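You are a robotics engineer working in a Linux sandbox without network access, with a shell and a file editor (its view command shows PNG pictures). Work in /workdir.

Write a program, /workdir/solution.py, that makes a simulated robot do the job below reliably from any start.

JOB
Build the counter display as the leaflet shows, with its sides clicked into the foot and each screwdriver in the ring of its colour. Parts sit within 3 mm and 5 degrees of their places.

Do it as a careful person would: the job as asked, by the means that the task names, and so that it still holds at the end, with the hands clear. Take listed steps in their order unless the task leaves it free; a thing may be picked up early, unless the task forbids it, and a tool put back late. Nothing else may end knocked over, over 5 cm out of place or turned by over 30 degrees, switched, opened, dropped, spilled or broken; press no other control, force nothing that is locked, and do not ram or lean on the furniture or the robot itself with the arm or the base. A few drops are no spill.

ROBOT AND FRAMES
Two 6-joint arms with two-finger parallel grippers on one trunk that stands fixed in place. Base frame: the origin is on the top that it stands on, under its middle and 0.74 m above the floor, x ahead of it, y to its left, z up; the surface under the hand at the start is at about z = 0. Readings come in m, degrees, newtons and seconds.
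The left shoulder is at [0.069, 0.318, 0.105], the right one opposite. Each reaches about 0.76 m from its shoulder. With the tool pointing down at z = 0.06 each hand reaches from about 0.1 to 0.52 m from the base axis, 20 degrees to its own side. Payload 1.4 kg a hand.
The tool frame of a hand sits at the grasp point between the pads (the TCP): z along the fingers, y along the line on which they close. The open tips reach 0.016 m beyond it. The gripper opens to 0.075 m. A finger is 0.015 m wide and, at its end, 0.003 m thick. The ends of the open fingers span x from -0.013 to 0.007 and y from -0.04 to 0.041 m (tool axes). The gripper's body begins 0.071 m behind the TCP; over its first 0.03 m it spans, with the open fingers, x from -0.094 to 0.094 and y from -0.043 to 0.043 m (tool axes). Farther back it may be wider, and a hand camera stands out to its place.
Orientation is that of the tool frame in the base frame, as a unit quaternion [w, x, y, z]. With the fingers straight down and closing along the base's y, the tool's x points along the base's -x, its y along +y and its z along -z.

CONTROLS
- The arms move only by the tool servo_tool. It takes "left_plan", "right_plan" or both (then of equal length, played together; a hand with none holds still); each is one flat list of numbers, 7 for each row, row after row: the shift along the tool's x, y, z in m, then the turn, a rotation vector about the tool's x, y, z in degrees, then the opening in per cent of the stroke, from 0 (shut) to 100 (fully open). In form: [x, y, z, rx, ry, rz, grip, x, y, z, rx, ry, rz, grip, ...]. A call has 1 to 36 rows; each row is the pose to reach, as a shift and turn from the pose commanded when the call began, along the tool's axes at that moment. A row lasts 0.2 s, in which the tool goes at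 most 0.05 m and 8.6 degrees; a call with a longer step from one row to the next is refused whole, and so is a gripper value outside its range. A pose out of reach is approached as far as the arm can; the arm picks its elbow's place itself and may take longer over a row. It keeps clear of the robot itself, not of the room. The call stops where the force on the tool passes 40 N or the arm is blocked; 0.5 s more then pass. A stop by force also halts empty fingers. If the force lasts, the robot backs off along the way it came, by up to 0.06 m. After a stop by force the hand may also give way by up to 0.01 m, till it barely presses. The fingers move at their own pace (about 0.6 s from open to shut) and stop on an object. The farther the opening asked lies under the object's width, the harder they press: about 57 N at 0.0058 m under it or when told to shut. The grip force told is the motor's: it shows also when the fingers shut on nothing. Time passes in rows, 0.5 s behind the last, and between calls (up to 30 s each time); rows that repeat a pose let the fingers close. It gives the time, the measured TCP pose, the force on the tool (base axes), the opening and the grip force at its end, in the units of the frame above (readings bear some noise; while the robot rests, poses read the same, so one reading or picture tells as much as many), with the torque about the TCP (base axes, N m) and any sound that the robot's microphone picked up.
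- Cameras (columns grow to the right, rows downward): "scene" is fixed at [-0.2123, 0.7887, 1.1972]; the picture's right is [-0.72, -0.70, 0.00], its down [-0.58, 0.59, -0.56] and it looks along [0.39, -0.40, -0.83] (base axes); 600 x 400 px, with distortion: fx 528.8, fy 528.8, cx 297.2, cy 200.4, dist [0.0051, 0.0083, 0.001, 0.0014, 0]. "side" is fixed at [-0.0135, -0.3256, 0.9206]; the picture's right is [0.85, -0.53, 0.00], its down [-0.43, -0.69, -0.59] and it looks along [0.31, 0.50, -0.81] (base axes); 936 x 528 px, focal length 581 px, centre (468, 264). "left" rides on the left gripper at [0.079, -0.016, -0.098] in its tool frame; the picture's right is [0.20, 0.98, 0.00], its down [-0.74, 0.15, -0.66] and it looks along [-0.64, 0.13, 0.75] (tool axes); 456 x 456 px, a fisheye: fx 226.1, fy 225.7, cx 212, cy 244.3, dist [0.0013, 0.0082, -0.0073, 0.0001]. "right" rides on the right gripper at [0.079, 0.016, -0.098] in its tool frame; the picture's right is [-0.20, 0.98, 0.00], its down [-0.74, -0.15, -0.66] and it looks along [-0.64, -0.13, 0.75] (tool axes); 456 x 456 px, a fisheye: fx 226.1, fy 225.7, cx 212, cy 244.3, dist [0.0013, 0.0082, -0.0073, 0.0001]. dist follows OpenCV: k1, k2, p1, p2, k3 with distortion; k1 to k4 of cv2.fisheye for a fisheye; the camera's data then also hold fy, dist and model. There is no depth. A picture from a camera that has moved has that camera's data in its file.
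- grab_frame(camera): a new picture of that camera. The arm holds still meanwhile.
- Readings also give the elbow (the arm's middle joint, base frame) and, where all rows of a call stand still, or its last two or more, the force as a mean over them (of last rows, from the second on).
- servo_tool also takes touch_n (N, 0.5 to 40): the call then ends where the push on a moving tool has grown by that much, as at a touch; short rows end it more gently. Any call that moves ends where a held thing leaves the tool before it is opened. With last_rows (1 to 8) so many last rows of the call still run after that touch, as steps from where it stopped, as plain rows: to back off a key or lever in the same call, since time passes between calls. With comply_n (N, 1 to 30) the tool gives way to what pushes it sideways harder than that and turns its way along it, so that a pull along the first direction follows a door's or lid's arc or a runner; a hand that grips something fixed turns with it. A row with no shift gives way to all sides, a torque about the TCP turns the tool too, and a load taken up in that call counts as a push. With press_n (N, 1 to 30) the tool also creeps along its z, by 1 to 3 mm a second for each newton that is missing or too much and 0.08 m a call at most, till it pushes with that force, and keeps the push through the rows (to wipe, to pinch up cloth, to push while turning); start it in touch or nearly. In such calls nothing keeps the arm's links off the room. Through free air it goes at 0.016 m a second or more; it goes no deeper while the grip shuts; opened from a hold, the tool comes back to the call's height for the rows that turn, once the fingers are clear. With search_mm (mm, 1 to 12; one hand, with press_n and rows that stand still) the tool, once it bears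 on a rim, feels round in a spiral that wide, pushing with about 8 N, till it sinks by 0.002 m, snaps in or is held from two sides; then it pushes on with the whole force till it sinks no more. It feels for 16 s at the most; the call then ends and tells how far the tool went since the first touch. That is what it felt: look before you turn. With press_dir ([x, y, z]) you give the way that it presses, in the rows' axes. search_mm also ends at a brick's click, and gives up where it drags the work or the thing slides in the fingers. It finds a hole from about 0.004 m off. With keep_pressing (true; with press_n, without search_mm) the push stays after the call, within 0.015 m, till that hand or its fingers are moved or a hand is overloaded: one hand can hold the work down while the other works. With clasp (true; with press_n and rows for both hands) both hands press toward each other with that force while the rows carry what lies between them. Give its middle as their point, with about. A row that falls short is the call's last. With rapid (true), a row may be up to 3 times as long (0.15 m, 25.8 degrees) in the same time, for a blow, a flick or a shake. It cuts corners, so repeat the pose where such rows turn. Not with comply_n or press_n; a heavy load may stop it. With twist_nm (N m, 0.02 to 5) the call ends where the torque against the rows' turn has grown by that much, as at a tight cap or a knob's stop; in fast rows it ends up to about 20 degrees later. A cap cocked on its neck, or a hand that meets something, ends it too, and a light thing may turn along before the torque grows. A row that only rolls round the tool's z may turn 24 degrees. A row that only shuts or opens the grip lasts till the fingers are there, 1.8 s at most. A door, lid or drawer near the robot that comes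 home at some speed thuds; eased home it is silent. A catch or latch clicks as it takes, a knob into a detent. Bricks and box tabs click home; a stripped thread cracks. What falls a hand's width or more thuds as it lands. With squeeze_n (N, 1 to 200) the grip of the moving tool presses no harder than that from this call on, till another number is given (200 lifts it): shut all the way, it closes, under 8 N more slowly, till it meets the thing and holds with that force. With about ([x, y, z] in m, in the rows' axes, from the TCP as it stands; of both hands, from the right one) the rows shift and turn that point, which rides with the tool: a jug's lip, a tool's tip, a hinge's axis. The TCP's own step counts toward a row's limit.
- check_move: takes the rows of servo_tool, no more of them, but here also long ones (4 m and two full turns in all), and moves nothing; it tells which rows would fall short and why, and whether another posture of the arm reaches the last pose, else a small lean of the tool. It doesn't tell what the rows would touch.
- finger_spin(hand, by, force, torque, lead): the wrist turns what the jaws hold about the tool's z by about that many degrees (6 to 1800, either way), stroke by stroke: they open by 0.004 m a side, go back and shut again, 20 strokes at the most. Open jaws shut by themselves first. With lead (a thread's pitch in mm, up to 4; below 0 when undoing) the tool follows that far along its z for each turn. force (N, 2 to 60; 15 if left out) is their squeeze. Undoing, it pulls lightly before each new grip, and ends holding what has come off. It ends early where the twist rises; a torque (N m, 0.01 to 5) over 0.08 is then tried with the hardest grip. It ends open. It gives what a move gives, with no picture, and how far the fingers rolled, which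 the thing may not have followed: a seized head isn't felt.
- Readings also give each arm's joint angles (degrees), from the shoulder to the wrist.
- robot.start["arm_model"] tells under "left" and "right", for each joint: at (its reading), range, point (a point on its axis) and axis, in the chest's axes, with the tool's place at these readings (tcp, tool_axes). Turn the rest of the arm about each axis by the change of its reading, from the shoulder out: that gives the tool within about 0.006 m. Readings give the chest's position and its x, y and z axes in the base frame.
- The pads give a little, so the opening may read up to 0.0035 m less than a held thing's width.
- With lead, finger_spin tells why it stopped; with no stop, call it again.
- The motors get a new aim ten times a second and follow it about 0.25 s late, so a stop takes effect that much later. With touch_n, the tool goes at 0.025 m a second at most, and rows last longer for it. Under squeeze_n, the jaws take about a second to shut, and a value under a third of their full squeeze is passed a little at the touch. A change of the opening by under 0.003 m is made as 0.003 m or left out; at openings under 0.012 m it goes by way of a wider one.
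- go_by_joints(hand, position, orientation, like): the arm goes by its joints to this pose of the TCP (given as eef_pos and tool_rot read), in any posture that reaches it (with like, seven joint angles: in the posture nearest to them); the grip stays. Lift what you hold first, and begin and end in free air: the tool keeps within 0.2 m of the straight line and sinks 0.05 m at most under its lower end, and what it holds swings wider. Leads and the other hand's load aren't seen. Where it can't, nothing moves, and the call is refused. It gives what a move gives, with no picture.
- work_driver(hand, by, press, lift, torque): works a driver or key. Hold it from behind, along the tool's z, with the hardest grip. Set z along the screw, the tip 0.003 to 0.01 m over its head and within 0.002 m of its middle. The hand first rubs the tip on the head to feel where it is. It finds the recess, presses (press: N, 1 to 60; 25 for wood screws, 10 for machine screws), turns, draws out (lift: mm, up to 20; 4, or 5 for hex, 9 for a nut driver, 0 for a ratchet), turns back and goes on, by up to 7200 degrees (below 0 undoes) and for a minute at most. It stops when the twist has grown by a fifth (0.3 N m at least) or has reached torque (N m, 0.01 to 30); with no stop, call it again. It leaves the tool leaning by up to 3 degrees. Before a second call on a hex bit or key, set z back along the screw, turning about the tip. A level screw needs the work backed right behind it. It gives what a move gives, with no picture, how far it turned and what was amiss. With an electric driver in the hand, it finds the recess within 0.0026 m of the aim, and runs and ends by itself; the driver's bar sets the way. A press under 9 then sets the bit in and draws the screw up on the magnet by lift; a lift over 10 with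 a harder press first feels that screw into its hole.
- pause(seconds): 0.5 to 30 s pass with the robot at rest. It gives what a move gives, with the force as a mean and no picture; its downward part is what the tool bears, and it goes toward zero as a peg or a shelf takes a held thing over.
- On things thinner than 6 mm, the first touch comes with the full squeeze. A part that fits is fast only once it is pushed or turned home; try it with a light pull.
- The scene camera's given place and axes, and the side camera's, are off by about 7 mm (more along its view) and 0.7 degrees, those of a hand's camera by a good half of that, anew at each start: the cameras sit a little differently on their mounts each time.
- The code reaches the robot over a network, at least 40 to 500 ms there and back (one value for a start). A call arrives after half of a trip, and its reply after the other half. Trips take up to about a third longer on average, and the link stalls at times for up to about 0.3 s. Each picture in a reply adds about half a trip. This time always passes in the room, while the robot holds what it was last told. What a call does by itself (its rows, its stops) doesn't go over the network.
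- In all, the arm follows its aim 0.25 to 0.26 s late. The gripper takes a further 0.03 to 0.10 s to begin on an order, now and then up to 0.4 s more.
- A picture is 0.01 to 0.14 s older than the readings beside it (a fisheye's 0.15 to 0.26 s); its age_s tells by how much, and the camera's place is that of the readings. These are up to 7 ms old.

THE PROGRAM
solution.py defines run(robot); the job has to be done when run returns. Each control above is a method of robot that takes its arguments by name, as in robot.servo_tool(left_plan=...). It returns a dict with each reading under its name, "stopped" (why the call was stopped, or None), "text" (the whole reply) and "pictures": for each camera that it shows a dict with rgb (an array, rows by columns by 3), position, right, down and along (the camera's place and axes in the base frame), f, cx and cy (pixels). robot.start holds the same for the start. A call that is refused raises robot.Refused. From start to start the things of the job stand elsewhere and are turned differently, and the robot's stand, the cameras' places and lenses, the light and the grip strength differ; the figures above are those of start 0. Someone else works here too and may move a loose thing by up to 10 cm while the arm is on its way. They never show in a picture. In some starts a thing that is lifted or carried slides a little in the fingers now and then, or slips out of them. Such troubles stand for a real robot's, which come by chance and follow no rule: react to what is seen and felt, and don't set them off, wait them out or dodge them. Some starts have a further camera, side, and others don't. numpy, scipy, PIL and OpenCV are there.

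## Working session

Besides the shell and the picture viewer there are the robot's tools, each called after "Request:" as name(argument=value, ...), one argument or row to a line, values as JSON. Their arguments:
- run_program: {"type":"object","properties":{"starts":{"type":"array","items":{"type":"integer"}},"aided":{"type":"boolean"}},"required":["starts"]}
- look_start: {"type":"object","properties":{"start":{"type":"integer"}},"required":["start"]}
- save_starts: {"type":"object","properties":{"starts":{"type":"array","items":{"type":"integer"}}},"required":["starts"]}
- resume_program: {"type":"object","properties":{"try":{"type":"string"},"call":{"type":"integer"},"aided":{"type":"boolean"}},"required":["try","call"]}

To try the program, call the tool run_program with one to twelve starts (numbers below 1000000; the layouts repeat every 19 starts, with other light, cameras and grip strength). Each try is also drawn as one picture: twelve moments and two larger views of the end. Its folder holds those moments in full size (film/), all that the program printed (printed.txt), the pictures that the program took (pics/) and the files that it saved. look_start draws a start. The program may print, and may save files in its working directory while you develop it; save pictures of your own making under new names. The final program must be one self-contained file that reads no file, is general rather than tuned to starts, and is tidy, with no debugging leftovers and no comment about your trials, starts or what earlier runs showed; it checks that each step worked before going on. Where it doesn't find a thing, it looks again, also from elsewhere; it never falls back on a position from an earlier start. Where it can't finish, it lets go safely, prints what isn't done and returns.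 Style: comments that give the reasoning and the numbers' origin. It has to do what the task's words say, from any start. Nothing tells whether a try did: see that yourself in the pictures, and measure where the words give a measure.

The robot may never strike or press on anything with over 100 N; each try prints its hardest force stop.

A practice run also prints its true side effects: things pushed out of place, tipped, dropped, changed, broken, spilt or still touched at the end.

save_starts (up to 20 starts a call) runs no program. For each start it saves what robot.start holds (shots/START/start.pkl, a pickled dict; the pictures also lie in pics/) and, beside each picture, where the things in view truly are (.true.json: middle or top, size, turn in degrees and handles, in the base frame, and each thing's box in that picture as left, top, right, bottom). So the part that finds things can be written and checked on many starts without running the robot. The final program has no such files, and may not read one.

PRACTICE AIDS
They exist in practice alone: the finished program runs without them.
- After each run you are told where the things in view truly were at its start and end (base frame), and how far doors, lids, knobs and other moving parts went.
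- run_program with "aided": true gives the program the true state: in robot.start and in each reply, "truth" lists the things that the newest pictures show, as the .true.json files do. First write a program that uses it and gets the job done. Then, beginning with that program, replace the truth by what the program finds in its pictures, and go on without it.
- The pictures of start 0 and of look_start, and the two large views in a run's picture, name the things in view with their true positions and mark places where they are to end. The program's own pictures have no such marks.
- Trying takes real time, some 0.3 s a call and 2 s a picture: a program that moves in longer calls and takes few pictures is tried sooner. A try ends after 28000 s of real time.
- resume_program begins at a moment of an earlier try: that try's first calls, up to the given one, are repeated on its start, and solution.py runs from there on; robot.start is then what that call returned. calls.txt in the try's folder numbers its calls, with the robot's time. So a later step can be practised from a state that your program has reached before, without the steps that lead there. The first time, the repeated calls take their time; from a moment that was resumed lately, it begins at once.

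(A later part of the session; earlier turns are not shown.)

```bash
cd /workdir; cat src/d_planner.py src/e_robot.py
```

```text
# ---------------------------------------------------------------------------------------------
# Keeping clear of the room
# ---------------------------------------------------------------------------------------------

FAR = 0.03            # clearances beyond this don't matter
TRAVEL_GAP = 0.02     # the arm trails its aim and cuts corners by a centimetre or so
JOINT_REACH = np.array([0.35, 0.4, 0.35, 0.25, 0.17, 0.1]) * np.pi / 180   # m that the hand sweeps per degree


def fixtures(world):
    """Boxes round the trunk, and over the neighbouring work, which is not looked at: its parts are
    under 80 mm high and its leaflets stand in line with ours."""
    room = Shape()
    room.box((-400, -55, 0), (50, 55, 900))
    room.box((700, -1500, 0), (900, 1500, 900))
    for y in (-300, 300):
        room.box((15, y - 45, 0), (105, y + 45, 140))
    for near, far, height in ((world.breadth[0] / MM - 100, -1500, 80), (world.breadth[1] / MM + 130, 1500, 40)):
        room.box((130, near, 0), (700, far, height))
        room.box((540, near, 0), (700, far, 280))
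    return gather([(np.eye(4), room.boxes, 0)])


class Space:
    """The free room for one arm with the given opening. `load` is a thing and its pose in the hand.
    The other arm counts as it stands or at `other_joints`, and `berth` wider."""

    def __init__(self, world, arm, width, load=None, ignore=(), others=True, other_joints=None, berth=0.0):
        self.world, self.arm = world, arm
        self.spheres = arm_spheres(width)
        camera = arm.camera.pose @ shift(z=-0.012)
        self.spheres[-1] = np.vstack([self.spheres[-1], [*camera[:3, 3], 0.022]])
        if load:
            skin = carry(load[1], load[0].shape.skin())
            self.spheres[-1] = np.vstack([self.spheres[-1], np.c_[skin, np.full(len(skin), MM)]])
        boxes = [fixtures(world), *(gather([(t.place(), t.shape.boxes, 0)]) for t in world.known()
                                    if not t.rides(arm) and t not in ignore)]
        for other in world.arms.values():
            if other is not arm and others:
                joints = other.read_joints if other_joints is None else other_joints
                lens = other.links(joints)[-1] @ other.camera.pose @ shift(z=-0.012)
                poses, half = join(other.boxes(joints), (lens[None], np.full((1, 3), 0.025)))
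                boxes.append((poses, half + berth))
        self.poses, self.half = join(*boxes)
        self.local = inverse(self.poses)
        self.bounds = (np.abs(self.poses[:, :3, :3]) @ self.half[..., None])[..., 0] + FAR

    def clearance(self, joints, low=False):
        """The least distance to anything for each posture of a stack. A low hand may skim the table."""
        links = self.arm.links(joints)
        parts = [carry(pose, spheres[:, :3]) for pose, spheres in zip(links[1:], self.spheres)]
        points, radii = np.concatenate(parts, 1), np.concatenate(self.spheres)[:, 3]
        out = np.minimum((points[..., 2] - radii).min(1) * (20 if low else 1), FAR)
        for link, middle, half in ((links[1], (0, 0, 0.13), (0.035, 0.04, 0.15)), (links[2], (0.09, 0, 0.05), (0.11, 0.03, 0.04))):
            own = box_distance(carry(inverse(link), parts[-1]) - middle, np.array(half)) - self.spheres[-1][:, 3]
            out = np.minimum(out, own.min(1))
        return np.minimum(out, self.distance(points, radii))

    def distance(self, points, radii):
        """The least distance to the room's boxes for each set of spheres in a stack."""
        out = np.full(len(points), FAR)
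        least, most = (points - radii[:, None]).min(1), (points + radii[:, None]).max(1)
        middles = self.poses[:, None, :3, 3]
        near = ((least < middles + self.bounds[:, None]) & (most > middles - self.bounds[:, None])).all(-1)
        for k in np.flatnonzero(near.any(1)):
            distance = box_distance(carry(self.local[k], points[near[k]]), self.half[k]) - radii
            out[near[k]] = np.minimum(out[near[k]], distance.min(1))
        return out

    def rate(self, *stages, need=0.003):
        """How safely the hand can take true poses: up to 1, and under 0 where it can't. Each stage
        is a stack, and the worst stage counts."""
        out = np.ones(len(stages[0]))
        for tools in stages:
            for part in np.array_split(np.flatnonzero(out > 0), len(out) // 400 + 1):
                if len(part):
                    joints, room = self.arm.solve(tools[part])
                    out[part] = np.minimum(out[part], (room - 2) / 10)
                    joints, part = joints[out[part] > 0], part[out[part] > 0]
                if len(part):
                    out[part] = np.minimum(out[part], (self.clearance(joints, low=True) - need) / 0.008)
        return out

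    def route(self, start, goal):
        """Postures from start to goal with free straight joint moves between them: the shortest way
        through random postures, whose links are only checked once a way wants them."""
        ends, rng = np.array([start, goal]), self.world.rng
        gaps, rooms = self.clearance(ends), joint_room(ends)

        def free(joints):
            away = np.linalg.norm((joints[:, None] - ends) * JOINT_REACH, axis=-1)
            return ((self.clearance(joints) > np.minimum((gaps - 0.002 + 0.12 * away).min(1), TRAVEL_GAP))
                    & (joint_room(joints) > min(rooms.min() - 1, 3)))

        for count in (0, 150, 500, 1200):
            scatter = rng.normal(size=(count, 6)) * rng.choice([0.15, 0.4, 1], (count, 1)) * [25, 25, 25, 25, 20, 35]
            raised = np.outer(rng.uniform(0, 1, count) ** 2, [0, -35, -5, 0, 0, 0])
            nodes = start + np.outer(np.clip(rng.uniform(-0.4, 1.4, count), 0, 1), goal - start) + scatter + raised
            nodes = np.vstack([ends, nodes[free(nodes)]]) if count else ends
            lengths = np.linalg.norm((nodes[:, None] - nodes) * JOINT_REACH, axis=-1)
            costs, checked = lengths + 2 * lengths ** 2 * (count > 0) + 0.02, set()
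            for _ in range(150):
                before = dijkstra(costs, indices=1, return_predecessors=True)[1]
                if before[0] < 0:
                    break
                way = [0]
                while way[-1] != 1:
                    way.append(before[way[-1]])
                for i, j in zip(way, way[1:]):
                    if (i, j) not in checked and not free(np.linspace(nodes[i], nodes[j], int(lengths[i, j] / 0.012) + 3)).all():
                        costs[i, j] = costs[j, i] = 0
                        break
                    checked.add((i, j))
                else:
                    return nodes[way]
        raise Trouble(f"no free way for the {self.arm.name} arm")
# ---------------------------------------------------------------------------------------------
# Moving and looking
# ---------------------------------------------------------------------------------------------

STROKE = 0.075
# Degrees that each joint gives per N m, measured by pressing: its motor's spring and its flex.
GIVE = np.array([0.72, 0.77, 0.87, 6.0, 6.3, 6.3])
PARK = {"left": np.array([70.0, -35, 105, 55, 0, 0]), "right": np.array([-45.0, -35, 105, 55, 0, 0])}
TABLE = (np.array([0.0, -0.65]), np.array([0.62, 0.9]))   # the part of the table that the arms reach
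SURE = 1.35   # a mark from World.find that only the thing itself gets
# Postures that keep the hand over 0.24 m high. The second set is for what the first did not show.
SWEEPS = [{"left": [(10, -25, 95, 75, 0, 0), (-25, -15, 85, 80, -20, -45), (-60, -30, 100, 80, 15, 10),
                    (25, -5, 75, 80, 25, 50), (50, -40, 103, 82, -5, -10), (80, -30, 100, 80, -20, 20)],
           "right": [(5, -35, 100, 82, 0, 0), (35, -15, 85, 80, 20, 45), (65, -5, 75, 80, -20, -20)]},
          {"left": [(100, -10, 80, 80, 0, 60), (35, 5, 65, 80, 0, -60), (-10, -45, 104, 82, 0, 0),
                    (-45, 5, 65, 80, 0, 60), (-70, -10, 80, 80, 0, -60)],
           "right": [(-20, -10, 80, 80, 0, -50), (25, -40, 103, 82, 0, 0), (50, 10, 60, 80, 0, 60)]}]


class Worker:
    def __init__(self, robot):
        self.robot, self.world = robot, World(robot.start)
        self.things, self.arms = self.world.things, self.world.arms
        self.grips = dict.fromkeys(HANDS, 100.0)
        self.reply = robot.start

    def play(self, arm, reads, grip=None, touching=False):
        """Sends poses, given as they would be read in free air. arm.aim is that pose for the
        present command; free moves teach it how far the arm comes to rest off its command."""
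        start = arm.aim
        if grip is not None:
            self.grips[arm.name] = float(np.clip(100 * grip / STROKE, 0, 100))
        for k in range(0, len(reads), 26):   # so few rows never turn by half a turn
            steps = to_step(inverse(arm.aim) @ np.array(reads[k:k + 26]))
            rows = np.c_[steps[:, :3], np.degrees(steps[:, 3:]), np.full(len(steps), self.grips[arm.name])]
            self.reply = self.robot.servo_tool(**{arm.name + "_plan": rows.ravel().tolist()})
            for each in self.arms.values():
                each.note(self.reply)
            if self.reply["stopped"]:
                arm.aim = arm.read
                raise Trouble(f"the {arm.name} arm was stopped: {self.reply['stopped']}")
            arm.aim = reads[k + len(steps) - 1]
        if not touching:
            # Each rest scatters by about 0.8 mm, so a short move is believed only by half.
            arm.aim = between(arm.aim, arm.read, min(1.0, 0.5 + gap(start, arm.aim)[0] / 0.04))

    def line(self, arm, joints, pace=0.012):
        """Readings on the straight way to a posture. The last is repeated, as the arm follows late."""
        goal = link_poses(arm.base, joints)[-1]
        far, turned = gap(arm.aim, goal)
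        count = int(max(far, turned * 0.003) / pace) + 1
        return [*between(arm.aim, goal, np.arange(1, count + 1) / count), goal, goal]

    def posture(self, arm, tool):
        joints, room = arm.solve(tool)
        if room < -1 or not np.allclose(arm.links(joints)[-1], tool, atol=0.003):
            raise Trouble(f"out of the {arm.name} arm's reach")
        return joints

    def move(self, arm, tool, tolerance=0.003, grip=None, pace=0.012):
        """Goes straight to a true pose, then works off what friction left over."""
        for _ in range(4):
            self.play(arm, self.line(arm, self.posture(arm, tool), pace), grip)
            far, turned = gap(arm.place(), tool)
            if max(far, turned * 0.002) < tolerance:
                break

    def bear(self, arm, tool, force=0.0, pace=0.004):
        """Holds a true pose and bears down with a force. The joints are springs, so each is aimed
        beyond its place by its own share of the load; a plain downward aim would tip the wrist."""
        joints = self.posture(arm, tool)
        down = np.array([0, 0, -force])
        torques = joint_axes(*arm.truth(joints)).T @ np.r_[down, np.cross(tool[:3, 3], down)]
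        self.play(arm, self.line(arm, joints + GIVE * torques, pace), touching=True)

    def held(self, arm):
        return next((thing for thing in self.world.known() if thing.parent is arm), None)

    def space(self, arm, **options):
        thing = self.held(arm)
        return Space(self.world, arm, arm.width, thing and (thing, thing.pose), **options)

    def travel(self, arm, joints, grip=None):
        """Goes to a posture by a free way."""
        way, reads = self.space(arm).route(arm.read_joints, joints), []
        for a, b in zip(way, way[1:]):
            poses = link_poses(arm.base, np.linspace(a, b, 20))[-1]
            far, turned = gap(poses[:-1], poses[1:])
            count = int(19 * max(far.max() / 0.036, turned.max() / 6.5) * np.pi / 2) + 1
            shares = (1 - np.cos(np.pi * np.arange(1, count + 1) / count)) / 2   # eases in and out
            reads += list(link_poses(arm.base, a + np.outer(shares, b - a))[-1])
        self.play(arm, reads + reads[-1:] * 2, grip)
        if gap(arm.read, reads[-1])[0] > 0.03:
            raise Trouble(f"the {arm.name} arm did not get where it was sent")

    def grip(self, arm, width):
        self.play(arm, [arm.aim] * 2, width, touching=True)

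    def snap(self, name):
        return self.world.picture(name, self.robot.grab_frame(camera=name)["pictures"][name])

    def look(self, name, picture=None):
        """Fits a new picture. Gives the sights by thing; those that it doesn't bear out change nothing."""
        world, picture = self.world, picture or self.snap(name)
        things, doubted, aimed = world.known(), {}, False
        for thing in things:
            if thing.parent in self.arms.values():
                thing.loosen(spread(0.3, 0.3), inverse(thing.pose))
        while True:
            standing = [s.thing for s in world.sights(picture, things) if not s.thing.rides(picture.camera.parent)]
            if standing and (aimed or world.blur(picture, standing) > 4):
                world.aim(picture, standing)
            sights, cover = world.fit(picture, lambda: world.sights(picture, things), (10, 7, 5, 3, 2, 2))
            weak = [sight for sight in sights if sight.support < 0.45]
            if not weak:
                world.commit(cover)
                break
            world.trial = np.zeros(len(world.trial))
            if not aimed and len(weak) > 0.5 * len(sights):
                aimed = True
                continue
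            doubted.update({sight.thing: sight for sight in weak})
            things = [thing for thing in things if thing not in doubted]
        return picture, {**doubted, **{sight.thing: sight for sight in sights}}

    def rise(self, arm):
        """Straight up from the start, till the hand is above everything. That high, the wrist only
        reaches with the fingers tilted outward."""
        tool, yaw = arm.place(), turn(2, arm.read_joints[0])
        goal = shift(*tool[:2, 3], 0.29) @ yaw @ turn(1, -36) @ inverse(shift(*tool[:3, 3]) @ yaw) @ tool
        self.move(arm, goal, 0.02, pace=0.02)

    def discover(self, picture, sights, marks):
        """Looks in a picture for all that is not yet surely found. The parts lie round the foot."""
        foot, rest = self.things["foot"], self.things["rest"]
        for thing in self.things.values():
            if thing in sights and sights[thing].support < 0.3 and sights[thing].worth.sum() > 20:
                marks[thing] = 0
            if thing.name in IN_REST or (thing.name in DRIVERS and not picture.fisheye) or marks[thing] > SURE:
                continue
            if thing is foot:
                marks[thing] = self.world.find(picture, thing, *TABLE, marks[thing])
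            elif foot.pose is not None and not any(other.parent is thing for other in self.things.values()):
                middle = foot.place()[:2, 3]
                marks[thing] = self.world.find(picture, thing, np.maximum(TABLE[0], middle - 0.5),
                                               np.minimum(TABLE[1], middle + 0.5), marks[thing])
        if rest.pose is not None and self.things["sign"].pose is None and picture.fisheye:
            self.world.find_in_rest(picture)

    def survey(self):
        """Finds all parts. The sweeps, with the wrists turned this way and that, also show the arms' errors."""
        marks = dict.fromkeys(self.things.values(), 0)
        for hand, arm in self.arms.items():
            self.world.fit_fingers(self.world.picture(hand, self.robot.start["pictures"][hand]))
            self.rise(arm)
            self.travel(arm, PARK[hand])
        for name in self.world.cameras:
            if name not in HANDS:
                self.discover(*self.look(name), marks)
        for sweeps in SWEEPS:
            for hand, arm in self.arms.items():
                for joints in sweeps[hand]:
                    self.travel(arm, np.array(joints, float))
                    picture = self.snap(hand)
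                    self.world.fit_fingers(picture)
                    self.discover(*self.look(hand, picture), marks)
                self.travel(arm, PARK[hand])
            missing = [thing.name for thing in self.things.values() if thing.pose is None]
            if not missing:
                return
        if missing != ["leaflet"]:
            raise Trouble("not found: " + ", ".join(missing))
```

```bash
cd /workdir; cat src/f_grasps.py src/g_handling.py; cat dev/debug.py dev/lib.py dev/t9.py dev/build.sh dev/tl.py
```

```text
# ---------------------------------------------------------------------------------------------
# Ways to hold each part, and the choice among them
# ---------------------------------------------------------------------------------------------

TIP_REACH, TIP_FRONT = 0.016, 0.007   # the fingers' ends in the tool's z and x
GOOD = 0.35   # a rating (see Space.rate) that leaves room for the errors of a real grip


class Holds:
    """Tool poses in a thing's axes, each with a cost. `width` is the thing's between the pads,
    `opening` the fingers' on the way in, `lift` how far up it is free, `back` how far the hand
    draws back till the fingers are clear of it."""

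    def __init__(self, poses, costs, width, opening, lift, back):
        self.poses, self.costs = poses, costs
        self.width, self.opening, self.lift, self.back = width, opening, lift, back


def tilted(degrees):
    """Fingers down, then tilted toward +x; the camera is on the side of -x."""
    return turn(1, -degrees) @ DOWN


def tip_depth(tilt):
    """How far the fingers' ends lie under the TCP."""
    return TIP_REACH * np.cos(np.radians(tilt)) + TIP_FRONT * np.abs(np.sin(np.radians(tilt)))


def foot_holds():
    """By the 15 mm wall between a slot and the end, with one finger 15 mm deep in the slot."""
    end, way = grid([-1, 1], [0, 180])
    return Holds(shift(0, end * 0.1225, 0.027) @ turn(2, way) @ DOWN, np.zeros(4), 0.015, 0.021, 0.04, 0.03)


def side_holds():
    """By the upper step, right over the tab, so that the push for the click goes straight."""
    x, z, tilt = grid([-0.005, 0.003, 0.012], [0.08, 0.088], np.arange(10, 56, 5))
    return Holds(shift(x, 0, z) @ tilted(tilt), np.abs(tilt - 30) / 60 + np.abs(x) * 10, 0.009, 0.032, 0.03, 0.04)


def rail_holds(lean):
    """Across its width, with the lower tip 3 mm over the table. The hand may lean to the rail's front."""
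    y, way, tilt = grid(np.arange(-0.075, 0.076, 0.015), [-90, 90], np.arange(-30, 41, 10))
    height = 0.003 + tip_depth(tilt) + 0.02 * np.radians(lean)
    # Gripped a little toward the camera's far end, both slots are in the picture.
    costs = np.abs(y + 0.015 * np.sign(way)) * 8 + np.abs(tilt) / (40 if lean else 100)
    return Holds(shift(0, y, height) @ turn(1, -lean) @ turn(2, way) @ tilted(tilt), costs, 0.04, 0.058, 0.025, 0.025)


def sign_holds():
    """By its upper edge. Off the middle, its weight twists it in the pads."""
    y, way, tilt = grid(np.arange(-0.12, 0.121, 0.02), [-90, 90], np.arange(-30, 91, 5))
    costs = np.abs(y) * 4 + np.abs(tilt) / 300
    return Holds(shift(0, y, 0.098) @ turn(2, way) @ tilted(tilt), costs, 0.005, 0.03, 0.03, 0.035)


def driver_holds(shape):
    """By the handle's thick part, across the corners that stand out as it lies."""
    along, way, tilt = grid([0.034] if shape.butt < 0.08 else [0.058, 0.072], [0, 180], [-20, -10, 0, 10, 20, 27, 33])
    lying = shift(-along, 0, 0.002 + tip_depth(tilt)) @ turn(2, way) @ tilted(-tilt)
    # With the camera on the tip's side and the fingers tilted that way, the shaft is in the picture.
    costs = (way == 0) * 0.6 + np.abs(np.where(way == 0, tilt, -tilt) - 30) / 100 + np.abs(along - 0.6 * shape.butt) * 5
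    return Holds(inverse(shape.stances[0][0]) @ lying, costs, 0.027, 0.048, 0.03, 0.035)


def holds_for(thing):
    if thing.name in DRIVERS:
        return driver_holds(thing.shape)
    if thing.name in RINGS:
        # The lower rail ends 10 mm before the upper one, where a finger is 12 to 18 mm thick.
        return rail_holds(9 if thing.name == "two-hole rail" else 0)
    return {"foot": foot_holds, "sign": sign_holds}.get(thing.name, side_holds)()


def up(height):
    return shift(z=height)


def worth(*ratings):
    """Ratings of the stages of one plan as one number: mostly the worst counts."""
    least = np.minimum.reduce(np.broadcast_arrays(*ratings))
    return np.where(least > 0, least + sum(ratings) / (2 * len(ratings)), -np.inf)


class Planner:
    """Rates the ways to bring one thing to one of its goals (true poses), coming down from `rise` over it."""

    def __init__(self, world, thing, goals, rise, ignore=()):
        self.world, self.thing, self.holds = world, thing, holds_for(thing)
        self.goals, self.rise, self.ignore = goals, rise, [thing, *ignore]
        self.arms = list(world.arms.values())
        # How each hold would do at the best of the goals.
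        self.wanted = {arm: self.places(arm, self.holds.poses).max(1) for arm in self.arms}

    def space(self, arm, width, **options):
        return Space(self.world, arm, width, others=False, **{"ignore": [self.thing], **options})

    def places(self, arm, holds):
        """Ratings by hold and goal."""
        tools = (self.goals @ holds[:, None]).reshape(-1, 4, 4)
        space = self.space(arm, self.holds.width + 0.008, ignore=self.ignore)
        return space.rate(up(self.rise) @ tools, tools, up(self.rise / 2) @ tools,
                          tools @ shift(z=-self.holds.back)).reshape(len(holds), -1)

    def picks(self, arm, tools):
        """Ratings of these tool poses for taking the thing up or laying it down."""
        return self.space(arm, self.holds.opening).rate(
            tools, tools @ shift(z=-self.holds.back), up(self.holds.lift) @ tools, need=0.001)

    def fits(self, arm):
        """How clear the rest of the hand stays of the thing itself, by hold."""
        spheres = self.space(arm, self.holds.opening).spheres[-1]
        spheres, boxes = spheres[spheres[:, 2] < -0.06], self.thing.shape.boxes
        points = carry(self.holds.poses, spheres[:, :3])[:, :, None] - boxes[:, 0]
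        return np.minimum(((box_distance(points, boxes[:, 1]).min(2) - spheres[:, 3]).min(1) - 0.002) / 0.008, 1)

    def pick(self):
        """The arm and hold to take the thing with: one that reaches a goal, or else one that reaches
        a spot from where another does."""
        holds, place = self.holds, self.thing.place()
        picks = np.array([np.minimum(self.picks(arm, place @ holds.poses), self.fits(arm)) for arm in self.arms])
        wanted = np.array([self.wanted[arm] for arm in self.arms])
        scores = worth(picks, wanted) - holds.costs
        if np.minimum(picks, wanted).flat[scores.argmax()] < GOOD:
            onward = np.ones(picks.shape)
            if self.thing.name in RINGS or self.thing.name in DRIVERS:
                spots, ratings = self.spots()
                for k, arm in enumerate(self.arms):
                    best = np.argsort(holds.costs - picks[k])[:16]
                    lays = self.picks(arm, (spots @ holds.poses[best, None]).reshape(-1, 4, 4)).reshape(len(best), -1)
                    onward[k] = 0
                    onward[k, best] = np.minimum(lays, ratings).max(1, initial=0)
            scores = np.maximum(scores, worth(picks, onward) - 0.5 * holds.costs - 0.8)
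        if not np.isfinite(scores.max()):
            raise Trouble(f"no hand can take the {self.thing.name} where it is")
        arm, hold = np.unravel_index(scores.argmax(), scores.shape)
        return self.arms[arm], holds.poses[hold]

    def spots(self):
        """Free places on the table and on the rest, each rated by how well the thing could go on from there."""
        world, thing, rng, count = self.world, self.thing, self.world.rng, 1200
        stance, skin = thing.shape.stances[0][0], thing.shape.skin(0.02)
        level = np.concatenate([
            shift(rng.uniform(0.1, 0.48, count), rng.uniform(*world.breadth, count)) @ turn(2, rng.uniform(-180, 180, count)),
            world.things["rest"].place() @ shift(rng.uniform(-0.06, 0.06, 60), rng.uniform(-0.03, 0.06, 60), REST_TOP * MM)
            @ turn(2, rng.choice([0, 180], 60) + rng.uniform(-20, 20, 60))])
        space = self.space(self.arms[0], 0)
        points = carry(level @ stance, skin)
        points[..., 2] = level[:, None, 2, 3] + 0.013   # just clear of what it lies on
        spots = (level @ stance)[space.distance(points, np.zeros(len(skin))) > 0.012][-250:]
        ratings = np.zeros(len(spots))
        for arm in self.arms:
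            best = np.argsort(self.holds.costs - np.minimum(self.wanted[arm], self.fits(arm)))[:12]
            best = best[self.wanted[arm][best] > 0]
            if len(best):
                picks = self.picks(arm, (spots @ self.holds.poses[best, None]).reshape(-1, 4, 4)).reshape(len(best), -1)
                ratings = np.maximum(ratings, (np.minimum(picks, self.wanted[arm][best, None])
                                               * (1 - 0.5 * self.holds.costs[best, None])).max(0))
        order = np.argsort(-ratings)[:100]
        return spots[order], ratings[order]

    def spot(self):
        """Where the hand that holds the thing should lay it down."""
        spots, ratings = self.spots()
        scores = worth(self.picks(self.thing.parent, spots @ inverse(self.thing.pose)), ratings)
        if not len(spots) or not np.isfinite(scores.max()):
            raise Trouble(f"no place to lay the {self.thing.name} down")
        return spots[scores.argmax()]

    def meeting(self, giver, taker):
        """Where one hand should hold the thing out, and the other's hold. Where no hold of the taker's
        reaches a goal, it takes one from which the giver can take it back better."""
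        world, holds, rng, count = self.world, self.holds, self.world.rng, 1500
        given = inverse(self.thing.pose)
        apart = hands_apart(given[None], holds.poses, holds.opening)[0]
        ratings = np.minimum(self.wanted[taker], self.fits(taker))
        if np.minimum(ratings, apart).max() < GOOD:
            then = np.minimum(self.wanted[giver], self.fits(giver))
            best = np.argsort(holds.costs - then)[:10]
            ratings = np.minimum(hands_apart(holds.poses[best], holds.poses, holds.opening), then[best, None]).max(0)
            ratings = np.minimum(ratings, self.fits(taker))
        scores = worth(ratings, apart) - holds.costs
        poses = (shift(rng.uniform(0.18, 0.45, count), rng.uniform(-0.2, 0.2, count), rng.uniform(0.06, 0.3, count))
                 @ turn(2, rng.uniform(-180, 180, count)) @ turn(0, rng.normal(0, 25, count)))
        loaded = self.space(giver, holds.opening, load=(self.thing, self.thing.pose))
        poses = poses[loaded.rate(poses @ given, poses @ given @ shift(z=-holds.back), need=0.02) > 0.7]
        for k in np.argsort(-scores)[:min(25, np.isfinite(scores).sum())]:
            stages = [poses @ holds.poses[k] @ shift(z=-back) for back in (0, holds.back + 0.03)]
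            rated = self.space(taker, holds.opening).rate(*stages, need=0.02)
            for j in np.argsort(-rated)[:min(8, (rated > 0.7).sum())]:
                there = giver.solve(poses[j] @ given)[0]
                space = Space(world, taker, holds.opening, other_joints=there, ignore=[self.thing])
                if space.rate(*(stage[[j]] for stage in stages), need=0.008)[0] > 0.5:
                    return poses[j], holds.poses[k]
        raise Trouble(f"no way to hand the {self.thing.name} over")


def hands_apart(first, second, opening):
    """Ratings of the room between two hands on one thing, for each pair of holds."""
    spheres = np.vstack([arm_spheres(opening)[-1], [0.079, 0, -0.105, 0.035]])
    spheres = spheres[(spheres[:, 3] > 0.01) | (spheres[:, 2] > 0.01)]
    points = carry(second, spheres[:, :3])
    gaps = [(np.linalg.norm(points[:, :, None] - own, axis=-1) - spheres[:, 3] - spheres[:, 3, None]).min((1, 2))
            for own in carry(first, spheres[:, :3])]
    return np.minimum((np.array(gaps) - 0.015) / 0.015, 1)


def plan_view(world, arm, points, across):
    """A posture from which the hand's camera shows the points from near by, as nearly along the
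    direction `across` as it can, and which leaves the other arm room to work."""
    side = 1 if arm.name == "right" else -1
    joints = world.rng.uniform([-20, -40, 30, -40, -60, -100], [90, 70, 140, 80, 60, 100], (30000, 6)) * [side, 1, 1, 1, 1, 1]
    joints = joints[joint_room(joints) > 6]
    eyes = arm.links(joints)[-1] @ arm.camera.pose
    local = carry(inverse(eyes), points)
    distance = np.linalg.norm(local, axis=-1)
    facing = np.abs(unit(points.mean(0) - eyes[:, :3, 3]) @ across)
    scores = (0.3 + facing) / np.maximum(distance.mean(1), 0.22) * ((local[..., 2] / distance).min(1) > 0.68)
    best = np.argsort(-scores)[:min(400, (scores > 0).sum())]
    best = best[Space(world, arm, arm.width, berth=0.035).clearance(joints[best]) >= FAR - 1e-6]
    room = join(*(other.boxes() for other in world.arms.values() if other is not arm), world.boxes())
    seen = [1 - hidden(eyes[k, :3, 3], points, join(room, arm.boxes(joints[k]))).mean() for k in best]
    return joints[best[np.argmax(scores[best] * np.array(seen) ** 2)]] if len(best) else None
# ---------------------------------------------------------------------------------------------
# Taking and placing parts
# ---------------------------------------------------------------------------------------------

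class Handler(Worker):
    def park(self, arm):
        if np.abs(arm.read_joints - PARK[arm.name]).max() > 5:
            self.travel(arm, PARK[arm.name])

    def other(self, arm):
        return next(each for each in self.arms.values() if each is not arm)

    def go(self, arm, tool):
        self.travel(arm, self.posture(arm, tool))

    def take(self, thing, plan):
        arm, holds = plan.arm, plan.holds

        def tool(back=0.0):
            return thing.place() @ plan.hold @ shift(z=-back)

        self.park(self.other(arm))
        self.grip(arm, holds.opening)
        self.go(arm, tool(holds.back))
        thing.loosen(spread(1, 0.5))
        self.look(arm.name)
        self.move(arm, tool(holds.back))
        self.look(arm.name)
        self.move(arm, tool(), pace=0.008)
        self.look(arm.name)
        self.move(arm, tool(), 0.0012)
        self.clamp(arm, thing, plan.hold)
        self.move(arm, up(holds.lift) @ arm.place(), 0.004, pace=0.006)
        self.look(arm.name)

    def clamp(self, arm, thing, hold):
        """Shuts the fingers. They centre the thing and turn it flat to their pads."""
        slip = to_step(inverse(arm.place()) @ thing.place() @ hold) * [1, 0, 1, 0, 1, 0]
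        self.grip(arm, 0)
        thing.reset(arm, from_step(slip) @ inverse(hold), np.zeros(6))
        thing.loosen(spread((1.5, 0.4, 1.5), (0.7, 1.5, 0.7)), inverse(thing.pose))

    def engage(self, thing, base, goal, points, entry, play, depth=0.008):
        """Gets a held thing into its opening. `goal` is its final pose in the base part's axes,
        `entry` the height over that at which it meets the rim, `play` the clearance in x and y.
        The arm rests less exactly than that, so it pecks: each miss rules out the place where it
        came down. Gives the goal as it was felt."""
        arm = thing.parent
        spots = np.stack(grid(*[np.linspace(-0.004, 0.004, 33)] * 2), -1)
        odds = 1 / (1 + (spots ** 2).sum(1) / 0.0012 ** 2) ** 2
        hits = 1 / (1 + (((spots[:, None] - spots) / (np.array(play) + 0.0003)) ** 4).sum(-1))

        def tool(spot, height):
            return base.place() @ shift(*spot, height) @ goal @ inverse(thing.pose)

        for peck in range(20):
            spot = spots[(hits @ odds).argmax()]
            self.move(arm, tool(spot, entry + 0.004), 0.002, pace=0.006)
            if peck % 3 == 0:
                self.look(arm.name)
            self.move(arm, tool(spot, entry + 0.004), 0.001)
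            self.bear(arm, tool(spot, entry - depth), pace=0.002)
            off = carry(inverse(base.place()) @ thing.place(), points) - carry(goal, points)
            where = off.mean(0)[:2]
            print('   peck', spot * 1e3, (off * 1e3).ravel(), self.reply[arm.name + '_force'])
            if off[:, 2].max() < entry - 0.4 * depth:
                return shift(*where) @ goal
            odds *= 1 - 0.8 * hits[np.linalg.norm(spots - where, axis=1).argmin()]
            self.bear(arm, tool(spot, entry + 0.004))
        raise Trouble(f"the {thing.name} does not go in")


# ---- development only ----
import pickle, time, sys
np.set_printoptions(precision=2, suppress=True, linewidth=200)
LOG = []
def mmdeg(T): return to_step(T) * [1e3, 1e3, 1e3, 57.3, 57.3, 57.3]
def draw(picture, sights, scale=2, gamma=.8):
    im = (255 * (picture.data['rgb'] / 255.) ** gamma).astype('uint8')[..., ::-1]
    im = cv2.resize(im, None, fx=scale, fy=scale, interpolation=cv2.INTER_CUBIC)
    eye = picture.camera.place()
    for s in sights:
        px, _ = s.project(eye)
        ok = (np.abs(((s.found - px) * s.normals).sum(1)) < 1.2) & (s.clear > .2)
        for p, o in zip(px, ok):
            q = ((p + .5) * scale - 1).round().astype(int)
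            if 0 <= q[0] < im.shape[1] - 1 and 0 <= q[1] < im.shape[0] - 1: im[q[1]:q[1] + 2, q[0]:q[0] + 2] = (0, 255, 0) if o else (0, 0, 255)
    return im
def short(n): return n.replace('-hole rail', '').replace(' driver', '').replace(' side', '')
_look, _snap, _play = Worker.look, Worker.snap, Worker.play
COUNT = [0, 0]
def snap(self, name):
    COUNT[1] += 1
    return _snap(self, name)
def look(self, name, picture=None):
    picture = picture or self.snap(name)
    before = picture.camera.place(); saved = self.world.save()
    out = _look(self, name, picture)
    COUNT[0] += 1
    print(f'  look {COUNT[0]} {name} c{COUNT[1]} t{self.reply["time"]:.0f}', mmdeg(inverse(before) @ picture.camera.place()).round(1),
          ' '.join(f'{short(t.name)}:{s.support:.2f}/{s.worth.sum():.0f}' for t, s in out[1].items()), flush=True)
    if SAVE:
        cv2.imwrite(f'look{COUNT[0]:03d}.jpg', draw(picture, out[1].values()), [cv2.IMWRITE_JPEG_QUALITY, 88])
        plain = ([{k: (('node', self.world.nodes.index(v)) if isinstance(v, Node) else v) for k, v in d.items() if k not in ('world', 'shape')} for d in saved[0]], saved[1].astype('float32'))
        pickle.dump((name, picture.data, plain), open(f'look{COUNT[0]:03d}.pkl', 'wb'))
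    return out
def play(self, arm, reads, grip=None, touching=False):
    COUNT[1] += (len(reads) + 25) // 26
    try: _play(self, arm, reads, grip, touching)
    finally:
        extra = [l for l in self.reply['text'].split('\n') if not l.startswith(('left_', 'right_', 'time', 'chest', 'left joints allow', 'right joints allow'))]
        if extra or self.reply['stopped']: print('   play', COUNT[1], self.reply['stopped'], 'F', self.reply[arm.name + '_force'], 'w', arm.width, extra, [k for k in self.reply if not k.startswith(('left_', 'right_'))])
_find = World.find
def find(self, picture, thing, low, high, mark=0):
    out = _find(self, picture, thing, low, high, mark)
    if out > mark: print('     found', short(thing.name), round(out, 2), (thing.place()[:3, 3] * 1e3).round())
    return out
World.find = find
Worker.look, Worker.snap, Worker.play = look, snap, play
SAVE = True
def show(self):
    for t in self.things.values():
        if t.pose is None: print('  ', t.name, 'MISSING'); continue
        p = t.place(); J = adjoint(inverse(p)) @ t.slope(); sd = np.sqrt(np.diag(J @ self.world.cover @ J.T)) * [1e3, 1e3, 1e3, 57, 57, 57]
        print('  ', short(t.name), (p[:3, 3] * 1e3).round(0), round(float(heading(-p[:3, 2] if t.name in DRIVERS else p[:3, 0]))), sd.round(1))
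    for a in self.arms.values(): print('  ', a.name, np.degrees(a.errors[:12]), a.errors[12:] * [1e3, 1e3, 1e3, 57, 57, 57], mmdeg(inverse(a.told_mount) @ a.camera.pose))
def checkpoint(self, name):
    saved = self.world.save()
    plain = ([{k: (('node', self.world.nodes.index(v)) if isinstance(v, Node) else v) for k, v in d.items() if k not in ('world', 'shape')} for d in saved[0]], saved[1])
    pickle.dump((plain, self.grips), open(name + '.ck', 'wb')); print('checkpoint', name, 'call', COUNT[1], 'time', self.reply['time'])
def revive(world, plain):
    world.restore(([{k: (world.nodes[v[1]] if isinstance(v, tuple) and v[0] == 'node' else v) for k, v in d.items()} for d in plain[0]], plain[1].astype(float)))
def resume(cls, robot, path, start):
    class R: pass
    r = R(); r.start = pickle.load(open(f'/workdir/shots/{start}/start.pkl', 'rb'))
    self = cls(r); self.robot = robot
    plain, self.grips = pickle.load(open(path, 'rb')); revive(self.world, plain)
    for a in self.arms.values():
        if not hasattr(a,'aim') or gap(a.aim,a.read)[0]>.1: a.aim=a.read
    return self
import time,glob,pickle,json,sys,os
src=''.join(open(f).read()+'\n\n' for f in sorted(glob.glob('/workdir/src/*.py')))
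open('/tmp/sol_all.py','w').write(src)
exec(compile(src,'/tmp/sol_all.py','exec'))
np.set_printoptions(precision=2,suppress=True,linewidth=170)
def start(s): return pickle.load(open(f'/workdir/shots/{s}/start.pkl','rb'))
def truth(s):
    out=[]
    for k in (s,(s+19)%38):
        for f in sorted(glob.glob(f'/workdir/shots/{k}/pics/*.true.json')):
            if k!=s and False: continue
            for t in json.load(open(f))['things']:
                if not any(o['name']==t['name'] and np.abs(np.subtract(o['centre'],t['centre'])).max()<.02 for o in out): out.append(t)
        break
    return out
def true_poses(tr):
    P={};sides=[]
    for t in tr:
        n=t['name'];c=np.array(t['centre']);y=t['yaw']
        if n=='display foot': P['foot']=shift(c[0],c[1],0)@turn(2,y+90)
        elif n.endswith('rail'): P[n]=shift(c[0],c[1],c[2]-.007)@turn(2,y+90)
        elif n=='slotted panel rest': P['rest']=shift(c[0],c[1],0)@turn(2,y+90)
        elif n=='display sign': P['sign']=shift(c[0],c[1],c[2]-.055)@turn(2,y+90)
        elif n=='stepped display side': sides.append(shift(c[0],c[1],c[2]-.076)@turn(2,y+90))
        elif n.endswith('screwdriver') and n.split()[0]+' driver' in DRIVERS and t['size'][2] in (.096,.2):
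            st='stubby' in n
            # tip heading = yaw-90
            P[n.split()[0]+' driver']=shift(c[0],c[1],.0125)@turn(2,y-90)@turn(1,-90)@shift(z=-.008 if st else 0)
    sides.sort(key=lambda p:-p[1,3])
    for n,p in zip(('first side','second side'),sides): P[n]=p
    return P
def draw(picture,sights,scale=2,gamma=.8):
    im=(255*(picture.data['rgb']/255.)**gamma).astype('uint8')[...,::-1]
    im=cv2.resize(im,None,fx=scale,fy=scale,interpolation=cv2.INTER_CUBIC)
    eye=picture.camera.place()
    for s in sights:
        px,_=s.project(eye)
        ok=np.ones(len(px),bool)
        if hasattr(s,'found'): ok=(np.abs(((s.found-px)*s.normals).sum(1))<1.2)&(s.clear>.2)
        for p,o in zip(px,ok):
            q=((p+.5)*scale-.5).round().astype(int)
            if 0<=q[0]<im.shape[1] and 0<=q[1]<im.shape[0]: im[q[1],q[0]]=(0,255,0) if o else (0,0,255); 
            if scale>=2 and 0<=q[0]<im.shape[1]-1 and 0<=q[1]<im.shape[0]-1: im[q[1]:q[1]+2,q[0]:q[0]+2]=im[q[1],q[0]]
    return im
def tile(ims,cols,out):
    h=max(i.shape[0] for i in ims);w=max(i.shape[1] for i in ims)
    o=[np.pad(i,((0,h-i.shape[0]),(0,w-i.shape[1]),(0,0))) for i in ims]
    while len(o)%cols:o.append(o[0]*0)
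    cv2.imwrite(out,np.vstack([np.hstack(o[i:i+cols]) for i in range(0,len(o),cols)]))
def truth(s):
    out=[]
    for k in (s%19,s%19+19):
        for f in sorted(glob.glob(f'/workdir/shots/{k}/pics/*.true.json')):
            for t in json.load(open(f))['things']:
                if not any(o['name']==t['name'] and np.abs(np.subtract(o['centre'],t['centre'])).max()<.03 for o in out): out.append(t)
    return out
def revive(world, plain):
    world.restore(([{k: (world.nodes[v[1]] if isinstance(v, tuple) and v[0] == 'node' else v) for k, v in d.items()} for d in plain[0]], plain[1].astype(float)))
def mmdeg(T): return to_step(T) * [1e3, 1e3, 1e3, 57.3, 57.3, 57.3]
class Fake:
    def __init__(s,st): s.start=st
def rundir(run): return glob.glob('/workdir/runs/'+run+'*')[0]
def load_look(run,k,w=None):
    d=rundir(run);s0=int(d.split('start')[1].split('_')[0])%38
    w=w or Worker(Fake(start(s0)))
    name,data,plain=pickle.load(open(f'{d}/look{k:03d}.pkl','rb'));revive(w.world,plain)
    pic=Picture(w.world.cameras[name],data);pic.balance(pic.camera.place())
    return w,name,pic
from lib import *
def truth_world(s):
    st=start(s);w=Handler(Fake(st));P=true_poses(truth(s))
    if 'rest' not in P: P['rest']=P['second side']@inverse(IN_REST['second side'])
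    if heading(P['foot'][:3,0])>150 or heading(P['foot'][:3,0])<-150: P['foot']=P['foot']@turn(2,180)
    if s%19==2: P['foot']=shift(.3,.33,0)
    P['leaflet']=shift(.53,P['foot'][1,3],0)@turn(1,LEAFLET_LEAN)
    for n,p in P.items(): w.things[n].reset(None,p,spread(.5,.4))
    ys=[p[1,3] for n,p in P.items() if n not in RINGS];w.world.breadth=(min(ys),max(ys))
    for h,a in w.arms.items(): a.follow(link_poses(a.base,PARK[h])[-1])
    return w
def simulate(w,n,goals,rise,ignore=()):
    W=w.world;th=w.things[n];out=n[:3]+':';F=w.things['foot']
    try:
        for k in range(6):
            P=Planner(W,th,goals,rise,ignore)
            if th.parent in w.arms.values():
                arm=th.parent;r=P.places(arm,inverse(th.pose)[None])[0]
                if r.max()>.1: out+='%.1f'%r.max()+('t%d'%np.degrees(np.arcsin(-(goals[r.argmax()]@inverse(th.pose))[2,2])) if n in DRIVERS else '')+('c' if (goals[r.argmax()]@inverse(th.pose))[2,0]>0 and n in DRIVERS else '');break
                if n=='sign' or 'side' in n:
                    o=w.other(arm);pose,hold=P.meeting(arm,o);th.reset(o,inverse(hold),spread(.1,.1));out+='>'+o.name[0]
                else:
                    sp=P.spot();th.reset(None,sp,spread(.1,.1));out+='_'
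            else:
                arm,hold=P.pick();th.reset(arm,inverse(hold),spread(.1,.1));out+=arm.name[0]
        else: out+='LOOP'
    except Trouble as e: out+='FAIL('+str(e)[:12]+')'
    th.reset(F,inverse(F.place())@goals[0],spread(.1,.1))
    return out
if __name__=='__main__':
  for s in map(int,sys.argv[1:] or range(19)):
    w=truth_world(s);W=w.world;T=w.things;F=T['foot'].place();out=[];t0=time.time()
    do=lambda *a,**k: out.append(simulate(w,*a,**k))
    do('first side',(F@shift(0,.11,.026))[None],.035)
    do('second side',(F@shift(0,-.11,.026))[None],.035)
    for n,(x,z) in STEPS.items(): do(n,(F@shift(x*MM,0,(26+z)*MM))[None],.03,ignore=[T['three-hole rail']])
    do('sign',F@shift(.051,0,.162)@turn(2,np.array([0,180])),.047)
    for n,c in DRIVERS.items():
        r=[k for k in RINGS if c in RINGS[k]][0]
        do(n,T[r].place()@shift(0,RINGS[r][c]*MM,.014)@turn(2,np.arange(0,360,10)),T[n].shape.shaft+.012)
    print(s,F[:2,3],' '.join(out),'%.1fs'%(time.time()-t0),flush=True)
#!/bin/bash
# usage: build.sh [main.py]  -> solution.py with debug hooks; no argument: final
cd /workdir
python3 - "$@" <<'P'
import glob,sys
s='\n\n'.join(open(f).read() for f in sorted(glob.glob('src/*.py')))
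if len(sys.argv)>1: s+=open('dev/debug.py').read()+'\n'+open(sys.argv[1]).read()
exec(compile(s,'solution.py','exec'),{});open('solution.py','w').write(s)
P
import sys,cv2,numpy as np,glob
d=glob.glob('/workdir/runs/'+sys.argv[1]+'*')[0];sc=float(sys.argv[2]);cols=int(sys.argv[3]);ims=[]
for k in sys.argv[4:]:
    im=cv2.imread(f'{d}/look{int(k):03d}.jpg')
    if im.shape[0]==im.shape[1]: im=im[::-1,::-1]
    im=cv2.resize(im,None,fx=sc,fy=sc,interpolation=cv2.INTER_AREA if sc<1 else cv2.INTER_CUBIC);cv2.putText(im,k,(5,25),0,.8,(255,255,255),2);ims.append(im)
h=max(i.shape[0] for i in ims);w=max(i.shape[1] for i in ims)
o=[np.pad(i,((0,h-i.shape[0]),(0,w-i.shape[1]),(0,0))) for i in ims]
while len(o)%cols:o.append(o[0]*0)
cv2.imwrite('/workdir/v/a.png',np.vstack([np.hstack(o[i:i+cols]) for i in range(0,len(o),cols)]))
```

View /workdir/start0/pics/000_side.png

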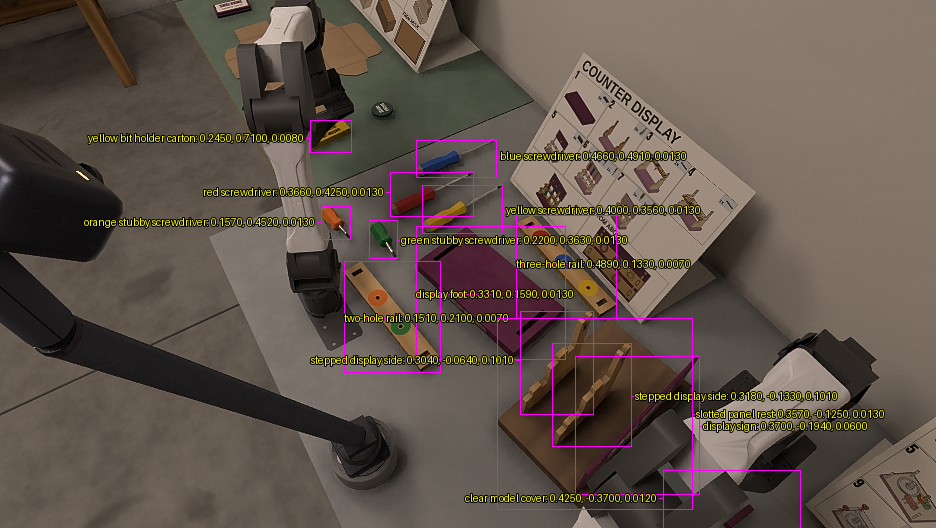

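```bash
cd /workdir; ls v runs runs/014_start0 | head -100; cat dev/x4.py; cat dev/x2.py
```

```text
runs:
002_start12
003_start12
004_start0
005_start14
007_start0
007_start12
008_start11
008_start12
008_start18
008_start2
009_start11
009_start18
010_start0
011_start0
012_start0
013_start0
014_start0
015_start0
016_start0

runs/014_start0:
calls.txt
film
film.png
fir_above.ck
fir_done.ck
look001.jpg
look001.pkl
look002.jpg
look002.pkl
look003.jpg
look003.pkl
look004.jpg
look004.pkl
look005.jpg
look005.pkl
look006.jpg
look006.pkl
look007.jpg
look007.pkl
look008.jpg
look008.pkl
look009.jpg
look009.pkl
look010.jpg
look010.pkl
look011.jpg
look011.pkl
look012.jpg
look012.pkl
look013.jpg
look013.pkl
look014.jpg
look014.pkl
look015.jpg
look015.pkl
look016.jpg
look016.pkl
pics
printed.txt
sec_above.ck
sec_done.ck
solution.py

v:
a.png
all.txt
armerr0.pkl
armerr12.pkl
b.png
cal0.pkl
pics.pkl
def run(robot):
    self=resume(Handler,robot,'/workdir/runs/010_start0/survey.ck',0)
    for a in self.arms.values(): a.aim=a.read
    T=self.things; thing=T['three-hole rail']; arm=self.arms['left']
    for lean,h in ((0,.019),(6,.0195),(9,.0205),(9,.022),(0,.024)):
        H=rail_holds([0]); hold=shift(0,.015,h)@turn(1,-lean)@turn(2,-90)@tilted(0)
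        self.take(thing,Plan(1,arm,H,hold,0)); place=up(-.025)@arm.place()
        print('LEAN',lean,h,'width',arm.width,'hold',mmdeg(thing.pose@hold))
        for k in range(2):
            self.move(arm,up(.05)@place); self.move(arm,up(.02)@place); robot.pause(seconds=5)
            thing.loosen(spread(1,2)); self.look('left'); print('     width',arm.width,'hold',mmdeg(thing.pose@hold))
        self.bear(arm,up(-.002)@place); self.grip(arm,.058); thing.loosen(spread(1,4)); thing.settle(*thing.shape.stances[0])
        self.move(arm,up(.03)@place)
def rel(self, thing, base, goal): return mmdeg(inverse(base.place() @ goal) @ thing.place()).round(2)
def run(robot):
    self=resume(Handler,robot,'/workdir/runs/010_start0/survey.ck',0)
    for a in self.arms.values(): a.aim=a.read
    T=self.things; foot=T['foot']
    if abs(heading(foot.place()[:3,0]))>90: foot.turn_over(turn(2,180))
    for name,y in (('first side',.11),('second side',-.11)):
        thing=T[name]; goal=shift(0,y,.026)
        plan=plan_transfer(self.world,thing,(foot.place()@goal)[None],.04); arm=plan.arm
        print(arm.name,plan.score,mmdeg(plan.hold))
        self.take(thing,plan); print('width',arm.width,'hold',mmdeg(thing.pose@plan.hold))
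        tool=lambda h,g=goal: foot.place()@up(h)@g@inverse(thing.pose)
        self.go(arm,tool(.04)); self.look(arm.name); print(rel(self,thing,foot,goal))
        checkpoint(self,name[:3]+'_above')
        felt=self.engage(thing,foot,goal,.019,(.0025,.0005))
        for F in (0,5,10,15,20,25,30):
            self.bear(arm,tool(0,felt),F); print(F,rel(self,thing,foot,goal),self.reply[arm.name+'_force'])
            if 'click' in self.reply['text']: break
        self.bear(arm,tool(0,felt))
        self.look(arm.name); print('  seen',rel(self,thing,foot,goal),'hold',mmdeg(thing.pose@plan.hold))
        self.grip(arm,.03); thing.reset(foot,goal,spread((1,1,3),1))
        self.move(arm,arm.place()@shift(z=-.045),.005)
        self.look(arm.name); print('  seen',rel(self,thing,foot,goal))
        checkpoint(self,name[:3]+'_done')
```

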